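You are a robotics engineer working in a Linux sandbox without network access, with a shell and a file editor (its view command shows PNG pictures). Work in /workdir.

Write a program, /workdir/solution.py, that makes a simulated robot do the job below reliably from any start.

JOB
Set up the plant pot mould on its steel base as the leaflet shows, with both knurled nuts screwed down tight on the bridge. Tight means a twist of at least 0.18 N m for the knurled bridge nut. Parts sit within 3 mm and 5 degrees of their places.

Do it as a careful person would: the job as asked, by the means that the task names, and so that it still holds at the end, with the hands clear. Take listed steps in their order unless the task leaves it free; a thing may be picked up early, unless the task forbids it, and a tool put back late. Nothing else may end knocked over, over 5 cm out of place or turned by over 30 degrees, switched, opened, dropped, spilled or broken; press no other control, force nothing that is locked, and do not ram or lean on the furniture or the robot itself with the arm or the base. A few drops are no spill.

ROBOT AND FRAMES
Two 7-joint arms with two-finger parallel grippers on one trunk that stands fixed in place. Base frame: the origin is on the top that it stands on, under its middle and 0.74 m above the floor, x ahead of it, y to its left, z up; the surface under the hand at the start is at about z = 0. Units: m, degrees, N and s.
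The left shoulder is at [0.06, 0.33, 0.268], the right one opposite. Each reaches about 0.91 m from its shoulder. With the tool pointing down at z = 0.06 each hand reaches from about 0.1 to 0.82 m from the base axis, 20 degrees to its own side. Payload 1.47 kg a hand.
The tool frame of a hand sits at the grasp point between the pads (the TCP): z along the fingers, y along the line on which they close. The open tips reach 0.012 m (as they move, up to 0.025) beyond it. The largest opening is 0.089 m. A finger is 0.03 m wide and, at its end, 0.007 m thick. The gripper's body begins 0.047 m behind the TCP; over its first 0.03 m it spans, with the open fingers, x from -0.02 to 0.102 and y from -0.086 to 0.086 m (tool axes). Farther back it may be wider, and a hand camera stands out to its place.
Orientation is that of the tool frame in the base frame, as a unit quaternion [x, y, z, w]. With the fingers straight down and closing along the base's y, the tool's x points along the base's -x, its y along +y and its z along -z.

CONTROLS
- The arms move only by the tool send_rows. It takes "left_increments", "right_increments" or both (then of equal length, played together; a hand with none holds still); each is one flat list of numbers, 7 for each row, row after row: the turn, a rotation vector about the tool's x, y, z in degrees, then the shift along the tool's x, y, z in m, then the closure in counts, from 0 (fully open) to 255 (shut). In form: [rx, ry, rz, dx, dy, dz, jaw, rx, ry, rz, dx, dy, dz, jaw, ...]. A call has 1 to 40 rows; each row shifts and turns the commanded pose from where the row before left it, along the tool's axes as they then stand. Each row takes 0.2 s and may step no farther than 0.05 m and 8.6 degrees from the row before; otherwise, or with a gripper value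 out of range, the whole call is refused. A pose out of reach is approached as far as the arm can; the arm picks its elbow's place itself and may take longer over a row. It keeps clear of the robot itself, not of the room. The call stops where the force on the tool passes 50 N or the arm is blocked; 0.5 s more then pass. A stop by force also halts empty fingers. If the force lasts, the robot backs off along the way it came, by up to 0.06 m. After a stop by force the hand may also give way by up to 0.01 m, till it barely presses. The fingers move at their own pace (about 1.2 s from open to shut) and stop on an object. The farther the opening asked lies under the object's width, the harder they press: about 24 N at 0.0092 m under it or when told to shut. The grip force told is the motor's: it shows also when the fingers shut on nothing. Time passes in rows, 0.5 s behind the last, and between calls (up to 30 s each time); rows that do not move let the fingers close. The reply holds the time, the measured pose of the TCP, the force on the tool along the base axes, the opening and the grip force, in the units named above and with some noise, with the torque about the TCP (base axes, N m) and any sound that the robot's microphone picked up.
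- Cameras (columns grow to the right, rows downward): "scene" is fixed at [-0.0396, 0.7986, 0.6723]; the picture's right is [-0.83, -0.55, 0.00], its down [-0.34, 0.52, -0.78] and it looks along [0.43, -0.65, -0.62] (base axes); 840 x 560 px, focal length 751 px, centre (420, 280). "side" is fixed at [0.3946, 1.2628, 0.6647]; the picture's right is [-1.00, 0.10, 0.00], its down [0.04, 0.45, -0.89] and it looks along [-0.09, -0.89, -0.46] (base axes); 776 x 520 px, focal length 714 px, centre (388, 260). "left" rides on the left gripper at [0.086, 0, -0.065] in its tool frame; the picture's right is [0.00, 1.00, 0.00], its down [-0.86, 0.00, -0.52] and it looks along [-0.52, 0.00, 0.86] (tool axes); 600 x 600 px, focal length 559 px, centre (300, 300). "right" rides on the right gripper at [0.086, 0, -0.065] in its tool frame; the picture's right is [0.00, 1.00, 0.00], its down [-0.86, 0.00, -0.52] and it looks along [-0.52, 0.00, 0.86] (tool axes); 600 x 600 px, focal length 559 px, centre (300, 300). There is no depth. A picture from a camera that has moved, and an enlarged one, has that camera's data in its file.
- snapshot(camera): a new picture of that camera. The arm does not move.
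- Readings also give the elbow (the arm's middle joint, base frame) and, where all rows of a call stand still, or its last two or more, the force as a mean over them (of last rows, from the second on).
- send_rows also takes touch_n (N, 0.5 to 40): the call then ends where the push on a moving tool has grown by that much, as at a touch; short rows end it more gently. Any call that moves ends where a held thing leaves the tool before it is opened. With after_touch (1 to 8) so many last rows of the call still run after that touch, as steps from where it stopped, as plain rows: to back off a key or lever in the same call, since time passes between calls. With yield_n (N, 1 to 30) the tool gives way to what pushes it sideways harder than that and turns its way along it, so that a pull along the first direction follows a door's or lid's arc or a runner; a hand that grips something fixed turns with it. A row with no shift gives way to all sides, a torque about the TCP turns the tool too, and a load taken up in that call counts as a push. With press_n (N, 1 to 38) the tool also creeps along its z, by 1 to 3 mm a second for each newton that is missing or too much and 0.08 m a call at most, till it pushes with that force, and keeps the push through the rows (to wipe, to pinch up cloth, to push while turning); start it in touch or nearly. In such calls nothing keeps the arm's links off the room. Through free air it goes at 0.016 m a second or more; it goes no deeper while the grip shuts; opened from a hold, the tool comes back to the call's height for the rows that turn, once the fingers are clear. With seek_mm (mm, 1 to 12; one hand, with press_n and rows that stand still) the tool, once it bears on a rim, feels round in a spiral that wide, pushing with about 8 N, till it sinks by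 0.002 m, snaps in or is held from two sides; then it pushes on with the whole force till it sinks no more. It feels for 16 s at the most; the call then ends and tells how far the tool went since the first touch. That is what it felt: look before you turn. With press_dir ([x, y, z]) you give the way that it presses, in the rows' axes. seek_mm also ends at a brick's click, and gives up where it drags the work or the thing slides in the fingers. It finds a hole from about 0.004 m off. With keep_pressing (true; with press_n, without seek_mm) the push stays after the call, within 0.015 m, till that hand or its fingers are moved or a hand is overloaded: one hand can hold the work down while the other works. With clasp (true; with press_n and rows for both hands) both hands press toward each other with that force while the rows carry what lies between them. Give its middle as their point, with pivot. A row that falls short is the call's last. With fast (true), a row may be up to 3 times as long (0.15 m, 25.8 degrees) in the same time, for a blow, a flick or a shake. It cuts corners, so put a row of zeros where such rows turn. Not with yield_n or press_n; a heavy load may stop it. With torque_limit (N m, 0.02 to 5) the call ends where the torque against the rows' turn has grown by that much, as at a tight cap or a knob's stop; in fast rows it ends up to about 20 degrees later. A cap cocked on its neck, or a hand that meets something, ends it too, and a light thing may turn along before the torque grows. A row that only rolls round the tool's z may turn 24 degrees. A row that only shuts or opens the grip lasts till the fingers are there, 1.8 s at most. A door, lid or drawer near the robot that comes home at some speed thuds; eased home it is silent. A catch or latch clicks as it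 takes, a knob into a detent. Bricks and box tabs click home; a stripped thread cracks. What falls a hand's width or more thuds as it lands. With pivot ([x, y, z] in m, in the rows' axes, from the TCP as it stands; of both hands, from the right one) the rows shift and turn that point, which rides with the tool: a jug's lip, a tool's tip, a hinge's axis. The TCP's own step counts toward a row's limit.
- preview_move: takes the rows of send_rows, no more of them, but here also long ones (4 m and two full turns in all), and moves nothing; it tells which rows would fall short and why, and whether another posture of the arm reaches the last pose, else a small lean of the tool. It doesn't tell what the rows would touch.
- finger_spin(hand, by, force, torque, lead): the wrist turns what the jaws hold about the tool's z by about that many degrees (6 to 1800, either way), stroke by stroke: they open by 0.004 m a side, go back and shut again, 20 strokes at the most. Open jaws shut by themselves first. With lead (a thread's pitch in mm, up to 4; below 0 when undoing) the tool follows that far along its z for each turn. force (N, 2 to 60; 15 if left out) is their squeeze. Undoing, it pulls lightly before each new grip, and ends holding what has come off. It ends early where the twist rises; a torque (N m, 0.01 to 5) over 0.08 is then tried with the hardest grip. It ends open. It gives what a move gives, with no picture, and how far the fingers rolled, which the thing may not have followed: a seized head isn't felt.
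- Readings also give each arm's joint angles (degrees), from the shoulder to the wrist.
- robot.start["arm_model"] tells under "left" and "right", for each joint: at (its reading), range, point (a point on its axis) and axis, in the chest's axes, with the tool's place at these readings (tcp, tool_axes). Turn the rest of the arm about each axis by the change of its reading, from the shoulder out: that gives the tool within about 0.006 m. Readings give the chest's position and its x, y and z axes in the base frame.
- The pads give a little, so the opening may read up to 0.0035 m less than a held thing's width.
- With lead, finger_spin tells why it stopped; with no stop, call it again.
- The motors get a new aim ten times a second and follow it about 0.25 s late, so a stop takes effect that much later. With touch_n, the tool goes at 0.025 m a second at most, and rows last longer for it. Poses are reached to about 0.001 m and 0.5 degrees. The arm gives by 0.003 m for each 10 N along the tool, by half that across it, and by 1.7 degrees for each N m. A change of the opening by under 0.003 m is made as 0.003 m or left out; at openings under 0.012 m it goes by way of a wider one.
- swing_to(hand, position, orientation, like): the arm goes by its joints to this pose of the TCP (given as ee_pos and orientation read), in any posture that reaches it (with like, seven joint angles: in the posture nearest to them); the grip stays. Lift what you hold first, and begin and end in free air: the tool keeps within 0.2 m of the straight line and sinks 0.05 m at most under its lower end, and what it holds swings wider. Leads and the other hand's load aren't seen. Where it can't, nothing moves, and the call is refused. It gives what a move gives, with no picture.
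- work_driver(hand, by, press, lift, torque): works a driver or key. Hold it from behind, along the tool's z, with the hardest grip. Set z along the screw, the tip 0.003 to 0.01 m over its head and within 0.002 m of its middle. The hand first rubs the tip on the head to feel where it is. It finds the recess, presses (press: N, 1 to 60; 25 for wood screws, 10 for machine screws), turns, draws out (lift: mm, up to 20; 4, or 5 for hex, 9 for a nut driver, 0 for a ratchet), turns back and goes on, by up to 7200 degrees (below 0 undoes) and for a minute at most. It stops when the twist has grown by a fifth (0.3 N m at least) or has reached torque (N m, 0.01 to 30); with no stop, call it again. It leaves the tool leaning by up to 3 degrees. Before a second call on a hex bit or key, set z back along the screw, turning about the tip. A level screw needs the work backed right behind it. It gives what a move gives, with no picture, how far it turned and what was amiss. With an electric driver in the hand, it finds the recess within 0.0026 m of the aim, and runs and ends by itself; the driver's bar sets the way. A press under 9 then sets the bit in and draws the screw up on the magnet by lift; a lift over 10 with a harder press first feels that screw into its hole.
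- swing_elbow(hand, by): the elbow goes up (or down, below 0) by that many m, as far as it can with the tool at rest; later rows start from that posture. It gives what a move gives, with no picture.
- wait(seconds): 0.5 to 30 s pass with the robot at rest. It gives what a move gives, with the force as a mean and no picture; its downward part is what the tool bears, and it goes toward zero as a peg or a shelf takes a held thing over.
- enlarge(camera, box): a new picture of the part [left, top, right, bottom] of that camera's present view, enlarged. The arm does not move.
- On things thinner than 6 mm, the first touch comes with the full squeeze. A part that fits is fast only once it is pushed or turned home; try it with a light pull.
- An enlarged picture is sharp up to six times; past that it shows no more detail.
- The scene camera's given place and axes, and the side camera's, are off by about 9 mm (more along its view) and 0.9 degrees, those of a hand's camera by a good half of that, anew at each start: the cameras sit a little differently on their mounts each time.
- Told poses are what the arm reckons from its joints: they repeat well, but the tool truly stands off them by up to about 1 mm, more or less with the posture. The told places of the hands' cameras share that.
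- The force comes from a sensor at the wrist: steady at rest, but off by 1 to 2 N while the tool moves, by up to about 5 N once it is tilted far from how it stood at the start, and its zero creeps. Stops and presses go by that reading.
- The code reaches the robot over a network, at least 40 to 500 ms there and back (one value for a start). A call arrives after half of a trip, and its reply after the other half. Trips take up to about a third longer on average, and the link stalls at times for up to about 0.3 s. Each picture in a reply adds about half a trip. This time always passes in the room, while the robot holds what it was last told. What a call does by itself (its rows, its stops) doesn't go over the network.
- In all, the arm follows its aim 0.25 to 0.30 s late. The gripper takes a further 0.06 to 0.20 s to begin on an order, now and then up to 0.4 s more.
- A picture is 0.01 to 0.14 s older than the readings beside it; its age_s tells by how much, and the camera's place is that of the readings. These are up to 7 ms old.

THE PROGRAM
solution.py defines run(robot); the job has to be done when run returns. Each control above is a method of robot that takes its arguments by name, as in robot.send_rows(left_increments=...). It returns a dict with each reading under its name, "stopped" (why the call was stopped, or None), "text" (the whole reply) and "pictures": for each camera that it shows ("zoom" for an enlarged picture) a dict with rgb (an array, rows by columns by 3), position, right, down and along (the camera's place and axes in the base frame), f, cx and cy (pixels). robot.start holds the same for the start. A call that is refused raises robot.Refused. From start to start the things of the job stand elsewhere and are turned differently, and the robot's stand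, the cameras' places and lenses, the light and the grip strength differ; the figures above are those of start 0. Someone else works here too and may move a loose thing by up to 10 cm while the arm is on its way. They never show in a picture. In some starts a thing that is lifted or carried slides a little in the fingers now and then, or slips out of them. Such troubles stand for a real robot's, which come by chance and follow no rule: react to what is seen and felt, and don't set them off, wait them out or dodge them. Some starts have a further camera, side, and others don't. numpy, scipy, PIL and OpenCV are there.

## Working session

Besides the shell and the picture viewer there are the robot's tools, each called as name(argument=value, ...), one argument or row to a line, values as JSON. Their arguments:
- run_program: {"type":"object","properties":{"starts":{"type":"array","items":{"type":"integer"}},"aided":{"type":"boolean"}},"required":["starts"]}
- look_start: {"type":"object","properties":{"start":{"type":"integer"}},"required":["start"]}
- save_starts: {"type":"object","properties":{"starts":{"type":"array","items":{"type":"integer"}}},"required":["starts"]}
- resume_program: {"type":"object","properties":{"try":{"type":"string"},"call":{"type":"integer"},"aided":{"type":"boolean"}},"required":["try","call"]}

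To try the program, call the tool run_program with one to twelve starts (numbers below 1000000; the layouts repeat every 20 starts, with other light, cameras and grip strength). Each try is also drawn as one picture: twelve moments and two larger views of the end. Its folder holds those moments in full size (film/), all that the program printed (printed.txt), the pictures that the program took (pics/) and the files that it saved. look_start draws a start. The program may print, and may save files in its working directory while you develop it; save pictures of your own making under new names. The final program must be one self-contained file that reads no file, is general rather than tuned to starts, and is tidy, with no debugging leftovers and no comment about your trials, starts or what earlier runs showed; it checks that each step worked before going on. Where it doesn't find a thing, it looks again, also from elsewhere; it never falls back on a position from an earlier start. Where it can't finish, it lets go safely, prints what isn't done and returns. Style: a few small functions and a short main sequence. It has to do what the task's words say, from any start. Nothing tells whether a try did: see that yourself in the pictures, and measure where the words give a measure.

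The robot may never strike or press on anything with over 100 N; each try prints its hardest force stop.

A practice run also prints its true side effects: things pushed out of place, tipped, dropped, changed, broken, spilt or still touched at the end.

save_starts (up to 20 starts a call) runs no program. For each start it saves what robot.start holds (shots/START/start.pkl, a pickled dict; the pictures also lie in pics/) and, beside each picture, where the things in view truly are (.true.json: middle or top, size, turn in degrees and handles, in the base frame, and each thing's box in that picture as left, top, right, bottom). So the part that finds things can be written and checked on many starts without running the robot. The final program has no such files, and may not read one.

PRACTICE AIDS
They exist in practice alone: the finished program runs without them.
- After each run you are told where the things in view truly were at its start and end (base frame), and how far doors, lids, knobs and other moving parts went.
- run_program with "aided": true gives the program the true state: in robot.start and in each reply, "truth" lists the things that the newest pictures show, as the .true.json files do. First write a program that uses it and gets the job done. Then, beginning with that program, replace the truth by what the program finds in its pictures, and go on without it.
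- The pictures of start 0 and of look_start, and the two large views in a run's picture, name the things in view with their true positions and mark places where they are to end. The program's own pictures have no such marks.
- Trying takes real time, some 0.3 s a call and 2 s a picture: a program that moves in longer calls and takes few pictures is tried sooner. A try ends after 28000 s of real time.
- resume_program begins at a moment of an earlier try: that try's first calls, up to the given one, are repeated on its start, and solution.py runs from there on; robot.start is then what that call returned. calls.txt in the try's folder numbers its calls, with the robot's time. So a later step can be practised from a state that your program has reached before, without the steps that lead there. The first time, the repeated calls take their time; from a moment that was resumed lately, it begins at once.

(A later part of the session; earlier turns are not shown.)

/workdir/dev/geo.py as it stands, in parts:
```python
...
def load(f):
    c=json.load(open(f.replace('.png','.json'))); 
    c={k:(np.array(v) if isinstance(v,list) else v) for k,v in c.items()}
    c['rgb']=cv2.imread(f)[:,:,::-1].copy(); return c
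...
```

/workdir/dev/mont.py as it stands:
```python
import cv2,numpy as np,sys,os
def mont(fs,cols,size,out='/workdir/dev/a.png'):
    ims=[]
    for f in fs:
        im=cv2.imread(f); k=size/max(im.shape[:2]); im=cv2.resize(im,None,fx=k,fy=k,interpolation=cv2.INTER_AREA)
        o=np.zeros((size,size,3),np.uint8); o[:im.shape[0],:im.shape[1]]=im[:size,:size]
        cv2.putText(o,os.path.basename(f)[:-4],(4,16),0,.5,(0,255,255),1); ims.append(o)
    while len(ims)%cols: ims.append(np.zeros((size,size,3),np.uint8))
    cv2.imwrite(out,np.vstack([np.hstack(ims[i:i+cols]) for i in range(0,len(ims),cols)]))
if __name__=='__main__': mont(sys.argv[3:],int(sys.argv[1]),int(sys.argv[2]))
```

run_program(
  starts=[18],
  aided=true,
)

```text
start 18: the program ran to its end; ended at 227 s after 64 calls; force stops 0; side effects: none; picture: runs/006_start18/film.png
truly, at the start (base frame, m): steel mould base middle [0.179, 0.242, 0.061], turned 91.0 degrees; silicone mould half middle [0.279, 0.306, 0.037], turned -70.0 degrees; silicone mould half middle [0.279, -0.074, 0.037], turned 75.0 degrees; clamping collar middle [0.449, 0.367, 0.017], turned -64.0 degrees; pot core middle [0.329, -0.185, 0.05], turned -142.0 degrees; core bridge middle [0.429, 0.116, 0.025], turned -90.0 degrees; knurled bridge nut middle [0.378, -0.027, 0.016], turned 126.0 degrees; knurled bridge nut middle [0.333, 0.026, 0.016], turned 178.0 degrees; pot mould work board middle [0.339, 0.116, 0.01], turned -90.0 degrees; pot mould leaflet middle [0.637, 0.08, 0.133], turned -90.0 degrees
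truly, at the end (base frame, m): steel mould base middle [0.201, 0.14, 0.063], turned 105.0 degrees; silicone mould half middle [0.279, 0.306, 0.037], turned -70.0 degrees; silicone mould half middle [0.279, -0.074, 0.037], turned 75.0 degrees; clamping collar middle [0.449, 0.367, 0.017], turned -64.0 degrees; pot core middle [0.329, -0.185, 0.05], turned -142.0 degrees; core bridge middle [0.429, 0.116, 0.025], turned -90.0 degrees; knurled bridge nut middle [0.22, 0.068, 0.116], turned 75.0 degrees; knurled bridge nut middle [0.333, 0.026, 0.016], turned 178.0 degrees; pot mould work board middle [0.339, 0.116, 0.01], turned -90.0 degrees; pot mould leaflet middle [0.637, 0.08, 0.133], turned -90.0 degrees
52] []
right move [0.2207 0.0689 0.155 ] err [-0.1 -0.  -0.1] [0.23 0.23 0.  ] None [0.0, -0.5, -0.4] [63.7, -2.2, 4.2, 132.2, 0.6, 49.9, 67.6] 62.8 []
right move [0.2207 0.0689 0.12  ] err [ 0.  -0.7 22.9] [0.23 0.23 0.  ] stopped in row 8 (right hand): the force on the tool changed by as much as was asked; the commanded pose now lies on the row's line, as far along as the tool got [0.0, -0.8, 0.3] [63.6, -1.1, 4.4, 133.2, 0.5, 47.8, 67.6] 65.4 []
    ["right joints allow a turn about the tool's z of: [100.0, -240.0]", "stopped in row 8 (right hand): the force on the tool changed by as much as was asked; the commanded pose now lies on the row's line, as far along as the tool got"] [0.2207, 0.0682, 0.1429] [0.0, -0.8, 0.3] [0.06, 0.01, -0.01] 0.0272 28.3 67.6 65.4
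    ["right joints allow a turn about the tool's z of: [100.0, -240.0]", 'the right tool went since the first touch: [0.0004, -0.0008, -0.0002]'] [0.221, 0.0674, 0.1428] [-1.8, 10.2, 0.1] [0.28, 0.03, -0.01] 0.0272 27.5 66.2 83.0
    ['fingers rolled: 360.0', 'strokes: 3'] [0.22, 0.0673, 0.1411] [0.1, -0.6, 0.3] [0.1, 0.03, 0.0] 0.0415 0.0 65.3 111.2
[{'name': 'knurled bridge nut', 'centre': [0.221, 0.068, 0.121], 'size': [0.028, 0.028, 0.014], 'yaw': 135.0, 'tilt': 0, 'foot_top_z': [0.114, 0.128]}, {'name': 'knurled bridge nut', 'centre': [0.333, 0.026, 0.016], 'size': [0.028, 0.028, 0.014], 'yaw': 178.0, 'tilt': 0, 'foot_top_z': [0.009, 0.023]}]
    ['fingers rolled: 720.0', 'strokes: 6'] [0.2206, 0.0672, 0.1392] [0.1, -0.4, 0.2] [0.07, 0.03, 0.0] 0.0415 0.0 64.8 164.1
[{'name': 'knurled bridge nut', 'centre': [0.22, 0.068, 0.119], 'size': [0.028, 0.028, 0.014], 'yaw': 135.0, 'tilt': 0, 'foot_top_z': [0.112, 0.126]}, {'name': 'knurled bridge nut', 'centre': [0.333, 0.026, 0.016], 'size': [0.028, 0.028, 0.014], 'yaw': 178.0, 'tilt': 0, 'foot_top_z': [0.009, 0.023]}]
    ['fingers rolled: 759.0', 'strokes: 7', 'stopped: the twist at the wrist rose to the torque asked for'] [0.2204, 0.0673, 0.1356] [0.1, -0.5, 0.2] [0.09, 0.02, 0.0] 0.0408 0.1 71.7 225.8
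[{'name': 'knurled bridge nut', 'centre': [0.22, 0.068, 0.116], 'size': [0.028, 0.028, 0.014], 'yaw': 75.0, 'tilt': 0, 'foot_top_z': [0.109, 0.123]}, {'name': 'knurled bridge nut', 'centre': [0.333, 0.026, 0.016], 'size': [0.028, 0.028, 0.014], 'yaw': 178.0, 'tilt': 0, 'foot_top_z': [0.009, 0.023]}]
right move [0.2204 0.0673 0.1956] err [-0.1  0.2 -0.2] [ 0.11 -0.12 -0.12] None [0.1, -0.8, -0.1] [34.5, -7.5, 31.9, 129.7, 6.8, 55.9, 69.1] 227.2 []
```

```bash
cd /workdir; head -48 runs/006_start18/printed.txt | cut -c1-330 | grep -v '^right move'; python3 dev/mont.py 4 480 $(ls runs/006_start18/pics/*.png | tail -n +5 | sed -n '1,2p;6,11p')
```

```text
left swing [0.3  0.62 0.28] like [-50.4 -19.6   0.  128.1   0.   71.6  39.6] 0.0 got [-48.6, -19.7, -1.6, 128.1, -0.5, 71.5, 40.2] err [ 0.1 -0.1  0.1] None 4.3 [0.0261, 0.2939, 0.5621] []
right swing [0.3 0.1 0.2] like [ 60.9   5.8   0.  114.7   0.   59.4  60.8] 0.0001 got [53.8, 5.9, 7.3, 114.6, -1.1, 59.6, 61.6] err [ 0.1 -0.5 -0.1] None 9.2 [0.1031, -0.26, 0.5539] []
left swing [0.304 0.621 0.3  ] like [-50.  -19.2   0.  124.4   0.   74.8   0. ] 0.0 got [-49.2, -19.4, -0.7, 124.7, -0.2, 74.5, 0.1] err [ 0.1 -0.2 -0.4] None 13.5 [0.028, 0.2941, 0.5619] []
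[0.179, 0.242, 0.06] 180 right hand would fall short: row 2 (row 2: the arm would meet the other arm; short by 0.036 m and 0.0 degrees; no clear posture reaches the last pose from here; it does with the tool turned by [15.0, 0.0, 0.0] degrees about the base axes)
[0.179, 0.242, 0.06] 140 right hand would fall short: row 2 (row 2: the arm would meet the other arm; short by 0.036 m and 0.0 degrees; no clear posture reaches the last pose from here; it does with the tool turned by [-1.0, 15.0, 0.0] degrees about the base axes)
[0.179, 0.317, 0.14] 180 right hand would fall short: row 2 (row 2: the arm would meet the other arm; short by 0.1 m and 0.0 degrees; no clear posture reaches the last pose from here)
[0.179, 0.317, 0.14] 140 right hand would fall short: row 2 (row 2: the arm would meet the other arm; short by 0.1 m and 0.0 degrees; no clear posture reaches the last pose from here; it does with the tool turned by [19.0, 23.0, 0.0] degrees about the base axes)
[0.19, 0.275, 0.14] 180 right hand would fall short: row 2 (row 2: the arm would meet the other arm; short by 0.063 m and 0.0 degrees; no clear posture reaches the last pose from here; it does with the tool turned by [0.0, 30.0, 0.0] degrees about the base axes)
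[0.19, 0.275, 0.14] 140 right hand would fall short: row 2 (row 2: the arm would meet the other arm; short by 0.065 m and 0.0 degrees; no clear posture reaches the last pose from here; it does with the tool turned by [-3.0, 30.0, 0.0] degrees about the base axes)
left swing [0.44 0.33 0.3 ] like [  0.  -19.2   0.  124.4   0.   74.8   0. ] 0.0 got [0.1, -19.3, 0.1, 124.5, -0.1, 74.7, 0.1] err [-0.3 -1.2 -0.3] None 16.6 [0.0131, 0.3301, 0.562] []
[0.179, 0.242, 0.06] 180 every row is in reach
[0.179, 0.242, 0.06] 140 every row is in reach
[0.179, 0.317, 0.14] 180 right hand would fall short: row 2 (row 2: the arm would meet the other arm; short by 0.007 m and 0.0 degrees; no clear posture reaches the last pose from here; it does with the tool turned by [15.0, 0.0, 0.0] degrees about the base axes)
[0.179, 0.317, 0.14] 140 right hand would fall short: row 2 (row 2: the arm would meet the other arm; short by 0.007 m and 0.0 degrees; no clear posture reaches the last pose from here; it does with the tool turned by [10.0, 11.0, 0.0] degrees about the base axes)
[0.19, 0.275, 0.14] 180 every row is in reach
[0.19, 0.275, 0.14] 140 every row is in reach
left swing [-0.07   0.687  0.3  ] like [-110.   -19.2    0.   124.4    0.    74.8    0. ] 0.0 got [-110.8, -19.1, 0.7, 124.3, 0.2, 74.9, -0.3] err [-0.4  0.1  0.2] None 21.1 [0.077, 0.2869, 0.5621] []
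[0.179, 0.242, 0.06] 180 right hand would fall short: row 2 (row 2: the arm would meet the other arm; short by 0.02 m and 0.0 degrees; no clear posture reaches the last pose from here; it does with the tool turned by [15.0, 0.0, 0.0] degrees about the base axes)
[0.179, 0.242, 0.06] 140 right hand would fall short: row 2 (row 2: the arm would meet the other arm; short by 0.02 m and 0.0 degrees; no clear posture reaches the last pose from here; it does with the tool turned by [11.0, -10.0, 0.0] degrees about the base axes)
[0.179, 0.317, 0.14] 180 right hand would fall short: row 2 (row 2: the arm would meet the other arm; short by 0.079 m and 0.0 degrees; no clear posture reaches the last pose from here; it does with the tool turned by [30.0, 0.0, 0.0] degrees about the base axes)
[0.179, 0.317, 0.14] 140 right hand would fall short: row 2 (row 2: the arm would meet the other arm; short by 0.079 m and 0.0 degrees; no clear posture reaches the last pose from here; it does with the tool turned by [19.0, 23.0, 0.0] degrees about the base axes)
[0.19, 0.275, 0.14] 180 right hand would fall short: row 2 (row 2: the arm would meet the other arm; short by 0.04 m and 0.0 degrees; no clear posture reaches the last pose from here; it does with the tool turned by [15.0, 0.0, 0.0] degrees about the base axes)
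[0.19, 0.275, 0.14] 140 right hand would fall short: row 2 (row 2: the arm would meet the other arm; short by 0.04 m and 0.0 degrees; no clear posture reaches the last pose from here; it does with the tool turned by [-1.0, 15.0, 0.0] degrees about the base axes)
    ["right joints allow a turn about the tool's z of: [100.0, -290.0]"] [0.1792, 0.1664, 0.0888] [0.2, 0.4, 0.1] [0.13, -0.01, 0.0] 0.014 27.7 79.7 31.1
    ["right joints allow a turn about the tool's z of: [100.0, -290.0]"] [0.1807, 0.151, 0.0889] [-1.6, 11.0, 0.1] [0.37, -0.02, -0.05] 0.014 27.3 77.6 33.0
    ["right joints allow a turn about the tool's z of: [100.0, -290.0]"] [0.1835, 0.1328, 0.0894] [-1.4, 12.7, 0.1] [0.22, 0.02, 0.02] 0.014 27.8 77.4 34.8
    ["right joints allow a turn about the tool's z of: [100.0, -290.0]"] [0.1863, 0.1113, 0.0899] [-1.2, 10.2, 0.0] [0.2, 0.06, 0.0] 0.014 28.1 76.0 36.5
    ["right joints allow a turn about the tool's z of: [100.0, -250.0]"] [0.1895, 0.0921, 0.0902] [-1.3, 10.1, 0.0] [0.34, 0.03, -0.01] 0.014 27.8 74.1 38.3
    ["right joints allow a turn about the tool's z of: [100.0, -250.0]"] [0.193, 0.0705, 0.0911] [-1.0, 8.8, -3.8] [0.31, 0.04, -0.05] 0.014 27.8 72.7 40.0
[{'name': 'steel mould base', 'centre': [0.184, 0.145, 0.062], 'size': [0.2, 0.104, 0.108], 'yaw': 98.0, 'tilt': 3, 'foot_top_z': [0.005, 0.118]}]
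    ["right joints allow a turn about the tool's z of: [100.0, -240.0]"] [0.1998, 0.07, 0.0909] [-16.1, 5.6, 0.7] [0.28, 0.28, -0.1] 0.0135 27.6 70.3 41.9
    ["right joints allow a turn about the tool's z of: [100.0, -240.0]"] [0.215, 0.0691, 0.0912] [-15.2, 2.2, 3.7] [0.13, 0.36, 0.0] 0.0135 28.3 69.4 43.2
    ["right joints allow a turn about the tool's z of: [110.0, -240.0]"] [0.2314, 0.0683, 0.0899] [-11.8, 2.8, 0.2] [0.12, 0.3, 0.06] 0.014 27.7 67.6 44.6
{'name': 'steel mould base', 'centre': [0.2, 0.141, 0.063], 'size': [0.2, 0.104, 0.108], 'yaw': 106.0, 'tilt': 0, 'foot_top_z': [0.009, 0.117]}
right swing [ 0.378 -0.027  0.2  ] like [ 43.6  -3.9   0.  126.2   0.   57.8  43.6] 0.0 got [47.3, -4.1, -3.4, 126.4, -0.4, 57.6, 44.1] err [-0.9  0.7  0.3] None 50.8 [0.083, -0.309, 0.5639] []
```

View /workdir/dev/a.png

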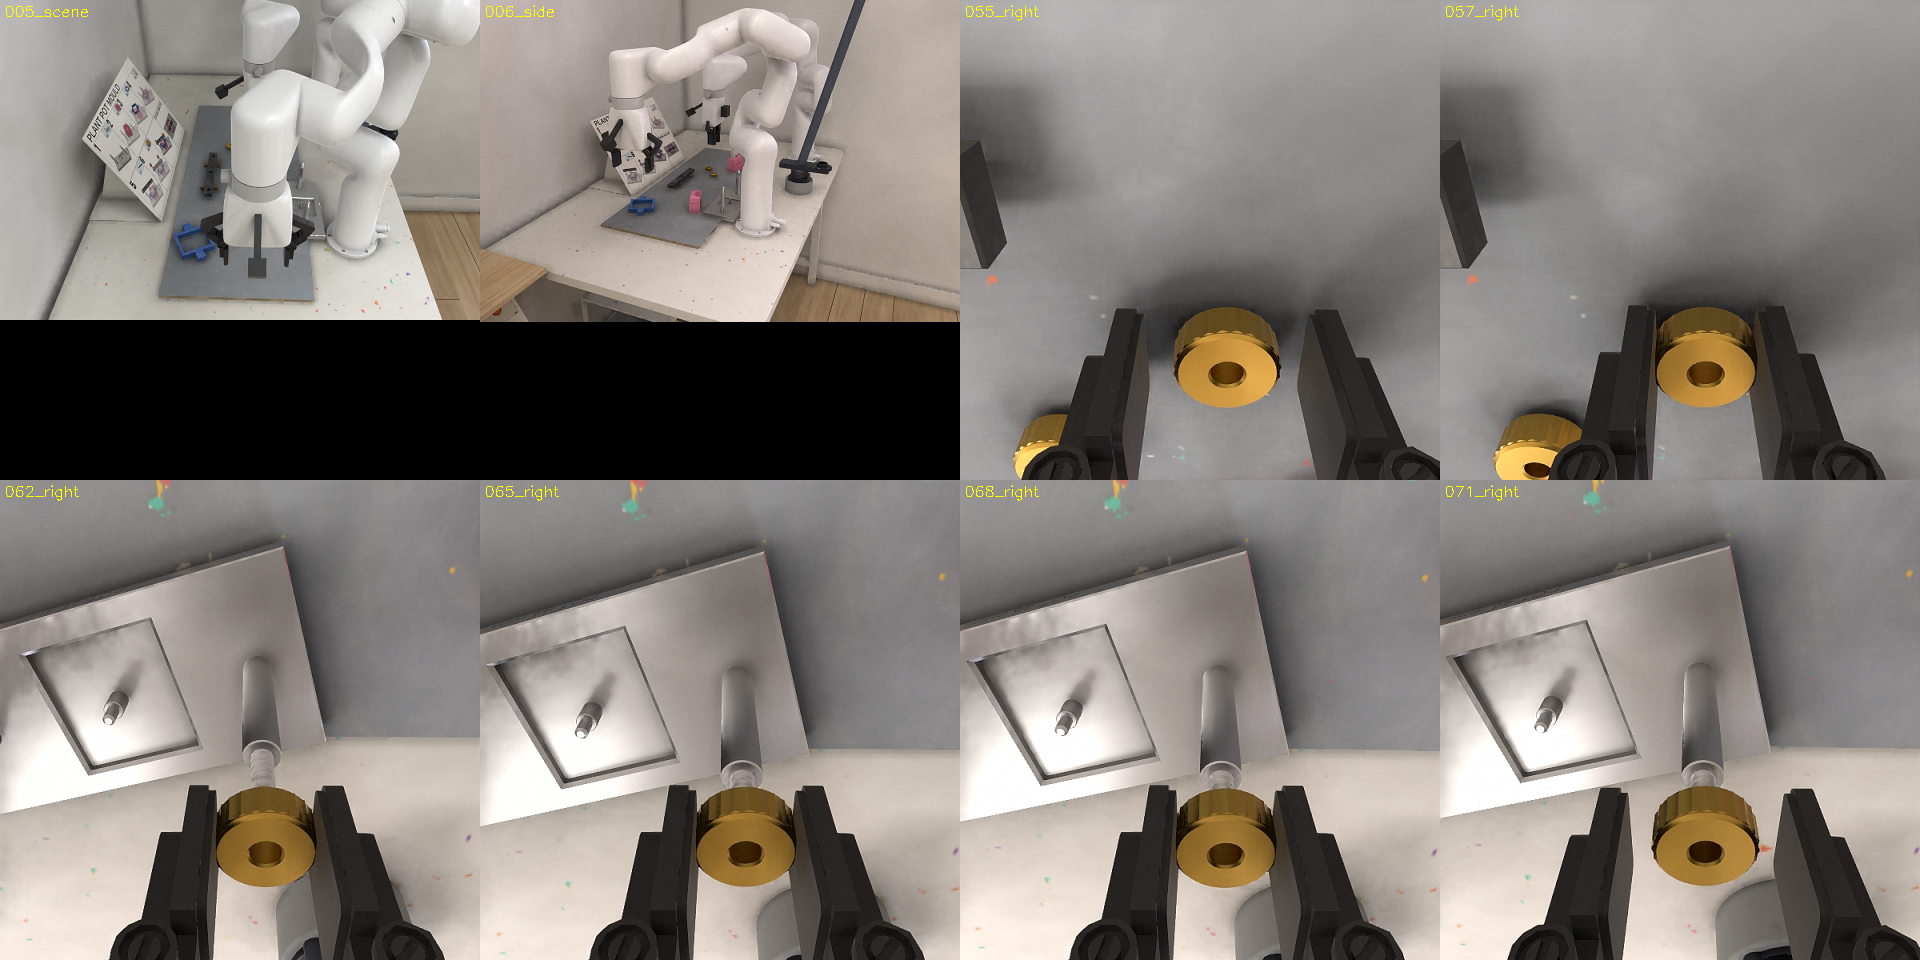

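```bash
cd /workdir; python3 - <<'EOF'
import pickle,numpy as np
for s in (0,1,2,3,7,13):
    d=pickle.load(open(f'shots/{s}/start.pkl','rb'))
    for side in ('left','right'):
        R=np.array(d['arm_model'][side]['tool_axes']).T; c=d['pictures'][side]
        print(s,side,(R.T@(c['position']-d[side+'_ee_pos'])).round(4),(R.T@c['along']).round(4),(R.T@c['right']).round(4))
EOF
mkdir -p src; cat > src/a_geometry.py <<'EOF'
"""Set up the plant pot mould: halves, collar, core and bridge onto the base, then both nuts tight.

Each part is found by fitting its known outline to the hand cameras' pictures. Poses are 4 x 4
matrices in metres; the outlines of the parts are written in millimetres.
"""
import itertools

import cv2
import numpy as np
from numpy.linalg import inv, norm
from scipy.spatial import ConvexHull
from scipy.spatial.transform import Rotation

MM = 0.001


class Trouble(Exception):
    """A step did not work out."""


# ---------------------------------------------------------------- poses

def pose(place=(0, 0, 0), turn=(0, 0, 0)):
    T = np.eye(4)
    T[:3, :3] = Rotation.from_rotvec(turn, degrees=True).as_matrix()
    T[:3, 3] = place
    return T


def spin(degrees):
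    return pose(turn=(0, 0, degrees))


def rise(height):
    return pose((0, 0, height))


def apply(T, points):
    return np.asarray(points) @ T[:3, :3].T + T[:3, 3]


def turn_of(T):
    return Rotation.from_matrix(T[:3, :3]).as_rotvec(degrees=True)


def tilt_of(T):
    return np.degrees(np.arccos(np.clip(T[2, 2], -1, 1)))


def at_height(T, z):
    return rise(z - T[2, 3]) @ T


def distance(A, B):
    return norm(A[:3, 3] - B[:3, 3])


DOWN = pose(turn=(0, 180, 0))


# ---------------------------------------------------------------- shapes

def rect(x0, x1, y0, y1, z):
    return [(x0, y0, z), (x1, y0, z), (x1, y1, z), (x0, y1, z)]


def circle(x, z, r, n=16):
    a = np.arange(n) * 2 * np.pi / n
    return np.c_[x + r * np.cos(a), r * np.sin(a), np.full(n, z)]


class Shape:
    """Convex solids, which hide and obstruct, and the edges that show in a picture."""

    def __init__(self):
        self.solids, self.cones = [], []
        self.corners, self.points, self.tangents = np.zeros((3, 0, 3))

    def solid(self, *outlines):
        corners = np.vstack(outlines) * MM
        self.solids.append(np.unique(ConvexHull(corners).equations.round(6), axis=0))
        self.corners = np.r_[self.corners, corners]
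        return self

    def box(self, x0, x1, y0, y1, z0, z1):
        return self.solid(rect(x0, x1, y0, y1, z0), rect(x0, x1, y0, y1, z1))

    def cone(self, x, z0, r0, z1, r1):
        self.cones.append(np.array([x, z0, r0, z1, r1]) * MM)
        return self.solid(circle(x, z0, r0), circle(x, z1, r1))

    def line(self, corners, closed=True, spacing=4):
        corners = np.array(corners, float)
        for a, b in list(zip(corners, np.roll(corners, -1, 0)))[:None if closed else -1]:
            n = max(2, round(norm(b - a) / spacing))
            self._add(a + np.outer((np.arange(n) + 1) / (n + 1), b - a), np.tile((b - a) / norm(b - a), (n, 1)))

    def ring(self, x, z, r, n=12):
        self._add(circle(x, z, r, n), np.roll(circle(0, 0, 1, n), -n // 4, 0))

    def _add(self, points, tangents):
        self.points, self.tangents = np.r_[self.points, points * MM], np.r_[self.tangents, tangents]

    def edges(self, eye):
        """The edge points that can be seen from eye, with the round parts' flanks, and their directions."""
        points, tangents = [self.points], [self.tangents]
        for x, z0, r0, z1, r1 in self.cones:
            away = eye[:2] - (x, 0)
            spread = np.arccos(np.clip((r0 + (r1 - r0) * (eye[2] - z0) / (z1 - z0)) / norm(away), -1, 1))
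            steps = np.linspace(0.15, 0.85, max(2, round((z1 - z0) / 0.003)))[:, None]
            for a in np.arctan2(away[1], away[0]) + np.array([spread, -spread]) if spread > 0.3 else ():
                low, high = (np.array([x + r * np.cos(a), r * np.sin(a), z]) for r, z in ((r0, z0), (r1, z1)))
                points.append(low + steps * (high - low))
                tangents.append(np.tile((high - low) / norm(high - low), (len(steps), 1)))
        points, tangents = np.vstack(points), np.vstack(tangents)
        seen = ~self.hides(points, eye, -0.3 * MM)
        return points[seen], tangents[seen]

    def hides(self, points, eye, margin):
        """Which of the points lie behind a solid."""
        hidden = np.zeros(len(points), bool)
        for planes in self.solids:
            rate = (eye - points) @ planes[:, :3].T + 1e-12
            t = (margin - points @ planes[:, :3].T - planes[:, 3]) / rate
            hidden |= np.where(rate < 0, t, 0).max(1).clip(0) < np.where(rate > 0, t, 1).min(1).clip(None, 1)
        return hidden

    def gaps(self, points):
        """How far at least each point is from the solids; below zero inside."""
        return np.min([(points @ planes[:, :3].T + planes[:, 3]).max(1) for planes in self.solids], axis=0)

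    def filling(self, spacing):
        """A grid of points inside the solids."""
        low, high = self.corners.min(0), self.corners.max(0)
        axes = [np.linspace(a + MM, b - MM, max(3, round((b - a) / spacing) + 1)) for a, b in zip(low, high)]
        grid = np.array(list(itertools.product(*axes)))
        return grid[self.gaps(grid) < 0]


def base_shape():
    s = Shape().box(-100, 100, -52, 52, 0, 8).cone(0, 8, 5, 19.5, 5).cone(0, 20, 3, 28.5, 3)
    s.line(rect(-100, 100, -52, 52, 13.4), spacing=6)
    s.line(rect(-100, 100, -52, 52, 0), spacing=10)
    s.line(rect(-34.6, 34.6, -38.6, 38.6, 13.7), spacing=6)
    s.line(rect(-32.6, 32.6, -36.6, 36.6, 11.7), spacing=8)
    for k in (1, -1):
        s.solid(rect(k * 34.6, k * 100, -52, 52, 13.6), rect(k * 32.6, k * 100, -52, 52, 11.6),
                rect(k * 32.6, k * 100, -52, 52, 0))
        s.solid(rect(-100, 100, k * 38.6, k * 52, 13.6), rect(-100, 100, k * 36.6, k * 52, 11.6),
                rect(-100, 100, k * 36.6, k * 52, 0))
        s.cone(k * 75, 13.6, 7, 86.5, 7).cone(k * 75, 87, 4, 104.5, 4)
        s.ring(k * 75, 13.6, 7)
        s.ring(k * 75, 86.5, 7)
        s.ring(k * 75, 105.5, 3)
    return s


def half_shape():
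    def outline(x, y, z):
        return [(x, 0, z), (x, y, z), (-x, y, z), (-x, 0, z)]
    s = Shape().box(-32, 32, 23, 36, 0, 32).solid(rect(-29, 29, 23, 33, 32), rect(-29, 29, 23, 33, 54),
                                                  rect(-27, 27, 23, 31, 56))
    s.line(outline(32, 36, 0), closed=False)
    s.line(outline(32, 36, 32), closed=False)
    s.line(outline(29, 33, 54), closed=False)
    s.line(outline(27, 31, 56) + [(-22.7, 0, 56), (-16, 16, 56), (0, 22.7, 56), (16, 16, 56), (22.7, 0, 56)])
    for k in (1, -1):
        s.box(k * 22.7, k * 32, 0, 36, 0, 32)
        s.solid(rect(k * 22.7, k * 29, 0, 33, 32), rect(k * 22.7, k * 29, 0, 33, 54), rect(k * 22.7, k * 27, 0, 31, 56))
        for y in (0, 1):
            s.line([(k * 32, 36 * y, 0), (k * 32, 36 * y, 32)], closed=False)
            s.line([(k * 29, 33 * y, 32), (k * 29, 33 * y, 54)], closed=False)
    return s


def collar_shape():
    s = Shape()
    for z in (0.2, 15.8):
        s.line(rect(-37, 37, -41, 41, z))
        s.line(rect(-30.8, 30.8, -34.8, 34.8, z))
    for k in (1, -1):
        s.box(k * 30.8, k * 37, -41, 41, 0, 16).box(-37, 37, k * 34.8, k * 41, 0, 16)
        s.box(k * 37, k * 58, -10, 10, 0.7, 15)
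        for z in (0.7, 15):
            s.line([(k * 37, 10, z), (k * 58, 10, z), (k * 58, -10, z), (k * 37, -10, z)], closed=False)
    return s


def core_shape():
    s = Shape().cone(0, 0, 14, 45, 18).cone(0, 45, 8, 65, 8).cone(0, 66, 4, 80.7, 4)
    for z, r, n in ((0, 14, 24), (45, 18, 32), (45, 8, 12), (65, 8, 16), (80.7, 4, 8), (82, 2.7, 8)):
        s.ring(0, z, r, n)
    return s


def bridge_shape():
    s = Shape().box(-92, 92, -12, 12, 0, 11.3)
    for z in (0.5, 11.3):
        s.line(rect(-92, 92, -12, 12, z), spacing=5)
    for x in (-75, 0, 75):
        s.ring(x, 12, 6.6)
    return s


def nut_shape():
    s = Shape().cone(0, 0.7, 13.8, 13.3, 13.8)
    for z, r, n in ((0.7, 13.8, 32), (13.3, 13.7, 32), (14, 4.6, 16)):
        s.ring(0, z, r, n)
    return s


def board_shape():
    s = Shape().box(-170, 170, -400, 400, -9, 0)
    s.line(rect(-170, 170, -400, 400, 0), spacing=10)
    return s


def tip_reach(gap):
    """How far the fingertips stand beyond the TCP at this opening."""
    return np.sqrt(0.055 ** 2 - (gap / 2 - 0.0095) ** 2) - 0.0305


def hand_shape(gap):
    g, tip = gap / MM / 2, tip_reach(gap) / MM
    s = Shape().box(-24, 24, -54, 54, -80, -47).box(-56, 32, -54, 54, -200, -80).box(30, 110, -13, 13, -110, -62)
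    for k in (1, -1):
        s.box(-15, 15, k * g, k * (g + 7), tip - 41, tip).box(-8, 8, k * g, k * (g + 14), tip - 41, tip - 8)
        s.box(-14, 14, k * g, k * (g + 17), tip - 60, tip - 35)
        s.solid(rect(-7, 7, k * g, k * (g + 17), tip - 38), rect(-7, 7, k * g, k * (g + 52), tip - 66),
                rect(-7, 7, k * g, k * (g + 45), tip - 90))
    return s
EOF
cat > src/c_arm.py <<'EOF'


# ---------------------------------------------------------------- arms

CAMERA = pose((0.0863, 0, -0.0637), (0, -31, 0)) @ spin(90)     # a hand's camera in its tool frame
WIDEST = 0.0888                                                 # opening of the fingers
ELBOW_ROOM = 0.135                                              # how far the right elbow may stand out beside its shoulder


class Arm:
    def __init__(self, robot, side):
        self.robot, self.side, self.model = robot, side, robot.start["arm_model"][side]
        self.chest = np.array(robot.start["chest position"])
        self.shoulder = self.chest + self.model["point"][0]
        self.mount = np.eye(4)          # where the camera truly sits, against its told pose
        self.closure = 0
        self.read(robot.start)
        self.aim = self.pose

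    def read(self, reply):
        self.pose = pose(reply[self.side + "_ee_pos"])
        self.pose[:3, :3] = Rotation.from_quat(reply[self.side + "_orientation"]).as_matrix()
        self.gap = reply[self.side + "_finger_gap"]
        self.force = np.array(reply[self.side + "_contact_force"])
        self.joints = np.array(reply[self.side + "_joint angles"])
        return reply

    def forward(self, joints):
        """The tool's pose, and a point and the axis of each joint, at these joint angles."""
        T, points, axes = pose(self.chest), [], []
        for point, axis, angle in zip(self.model["point"], np.array(self.model["axis"]), joints - self.model["at"]):
            points.append(apply(T, point))
            axes.append(T[:3, :3] @ axis)
            T = T @ pose(point, axis * angle) @ pose(np.negative(point))
        tool = pose(self.model["tcp"])
        tool[:3, :3] = np.transpose(self.model["tool_axes"])
        return T @ tool, np.array(points), np.array(axes)

    def radius(self, T):
        return norm(T[:2, 3] - self.shoulder[:2])

    def posture(self, T):
        """Joint angles for the tool pose T with the elbow up and tucked in; None where there are none."""
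        x, y = T[:2, 3] - self.shoulder[:2]
        bearing = np.degrees(np.arctan2(y, x)) * np.sign(self.model["axis"][0][2])
        for swivel in (0, 15, 30, 45, 60):
            joints = np.array([bearing - swivel, 0, swivel, 110, 0, 70, 0.0])
            now, _, axes = self.forward(joints)
            joints[6] = turn_of(T @ inv(now)) @ axes[6]
            for _ in range(25):
                now, points, axes = self.forward(joints)
                miss = np.r_[T[:3, 3] - now[:3, 3], 0.3 * np.radians(turn_of(T @ inv(now)))]
                if norm(miss) < 0.3 * MM:
                    break
                J = np.c_[np.cross(axes, now[:3, 3] - points), 0.3 * axes].T * (1, 1, 0, 1, 1, 1, 1)
                step = np.linalg.solve(J.T @ J + 1e-4 * np.eye(7), J.T @ miss)
                joints += np.degrees(step * min(1, 0.4 / abs(step).max()))
            joints[6] = (joints[6] + 180) % 360 - 180
            if norm(miss) >= 0.3 * MM or not 28 < joints[3] < 176 or abs(joints[6]) > 172:
                return None
            housing = points[3][1] - 0.113 * abs(axes[3][1]) - 0.045 * norm(axes[3][[0, 2]])
            if self.side == "left" or self.shoulder[1] - housing < ELBOW_ROOM:
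                return joints
        return None

    def swing(self, T):
        joints = self.posture(T)
        if joints is None:
            raise Trouble(f"the {self.side} arm can't reach {T[:3, 3].round(3)}")
        try:
            reply = self.read(self.robot.swing_to(hand=self.side, position=T[:3, 3].tolist(), like=joints.tolist(),
                                                  orientation=Rotation.from_matrix(T[:3, :3]).as_quat().tolist()))
        except self.robot.Refused as why:
            raise Trouble(f"the {self.side} arm can't swing to {T[:3, 3].round(3)}: {why}") from None
        self.aim = self.pose if reply["stopped"] else T
        if reply["stopped"]:
            raise Trouble(reply["stopped"])

    def send(self, rows, **options):
        return self.read(self.robot.send_rows(**{self.side + "_increments": [float(v) for v in rows]}, **options))

    def move(self, T, step=0.03, **options):
        """Go straight to T; returns why the move was stopped, or None."""
        change = inv(self.aim) @ T
        shift, turn = change[:3, 3], turn_of(change)
        n = int(np.clip(np.ceil(max(norm(shift) / step, norm(turn) / 8)), 1, 40))
        rows = [v for i in range(n) for v in (*turn / n, *apply(pose(turn=-turn * i / n), shift / n), self.closure)]
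        stopped = self.send(rows, **options)["stopped"]
        if stopped and "row's line" in stopped:
            part = (inv(self.aim) @ self.pose)[:3, 3] @ shift / max(shift @ shift, 1e-12)
            self.aim = self.aim @ pose(shift * part, turn * part)
        else:
            self.aim = self.pose if stopped or distance(self.pose, T) > 4 * MM else T
        return stopped

    def set_gap(self, gap):
        self.closure = round(255 * np.clip(1 - gap / WIDEST, 0, 1))
        self.send([0] * 6 + [self.closure])

    def look(self):
        return View(self.robot.snapshot(camera=self.side)["pictures"][self.side], self)
EOF
cat src/a_geometry.py src/c_arm.py > solution.py; cat >> solution.py <<'EOF'
class View:
    def __init__(s,*a): pass
def run(robot):
    L,R=Arm(robot,'left'),Arm(robot,'right')
    def tool(x,y,z,yaw): return pose((x,y,z))@spin(yaw)@DOWN
    def go(a,T):
        a.swing(T); print(a.side,T[:3,3],a.joints,a.posture(T).round(0))
    go(L,tool(0.47,0.40,0.33,180)); L.look()
    go(R,tool(0.47,-0.14,0.33,180)); R.look()
    go(R,tool(0.47,0.07,0.33,180)); R.look()
    go(R,tool(0.38,-0.33,0.33,180))
    go(L,tool(0.47,0.2,0.33,180)); L.look()
EOF
```

```text
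0 left [ 0.0857 -0.0003 -0.0637] [-5.158e-01 -1.000e-04  8.567e-01] [-1.e-03  1.e+00 -5.e-04]
0 right [ 0.087  -0.0005 -0.0635] [-5.160e-01  1.000e-04  8.566e-01] [-1.2e-03  1.0e+00 -8.0e-04]
1 left [ 0.0866 -0.0006 -0.0639] [-5.177e-01 -1.000e-04  8.555e-01] [1.1e-03 1.0e+00 7.0e-04]
1 right [ 0.0863  0.0009 -0.0635] [-0.5177 -0.      0.8555] [1.1e-03 1.0e+00 7.0e-04]
2 left [ 0.0861 -0.0007 -0.0633] [-5.166e-01  8.000e-04  8.563e-01] [ 7.e-04  1.e+00 -7.e-04]
2 right [ 0.0871  0.0005 -0.0638] [-5.165e-01  8.000e-04  8.563e-01] [ 8.e-04  1.e+00 -6.e-04]
3 left [ 0.086   0.0006 -0.0639] [-5.199e-01 -5.000e-04  8.542e-01] [-2.e-04  1.e+00  5.e-04]
3 right [ 0.0862 -0.0008 -0.0637] [-5.200e-01 -7.000e-04  8.543e-01] [1.0e-04 1.0e+00 1.1e-03]
7 left [ 0.0859 -0.0004 -0.0638] [-5.169e-01 -6.000e-04  8.560e-01] [6.0e-04 1.0e+00 1.1e-03]
7 right [ 0.0876 -0.0001 -0.0638] [-5.169e-01 -4.000e-04  8.560e-01] [5.e-04 1.e+00 7.e-04]
13 left [ 0.0862 -0.0006 -0.0634] [-5.171e-01 -8.000e-04  8.560e-01] [-1.e-04  1.e+00  8.e-04]
13 right [ 0.0869  0.0004 -0.0638] [-5.172e-01 -7.000e-04  8.558e-01] [-3.e-04  1.e+00  6.e-04]
```

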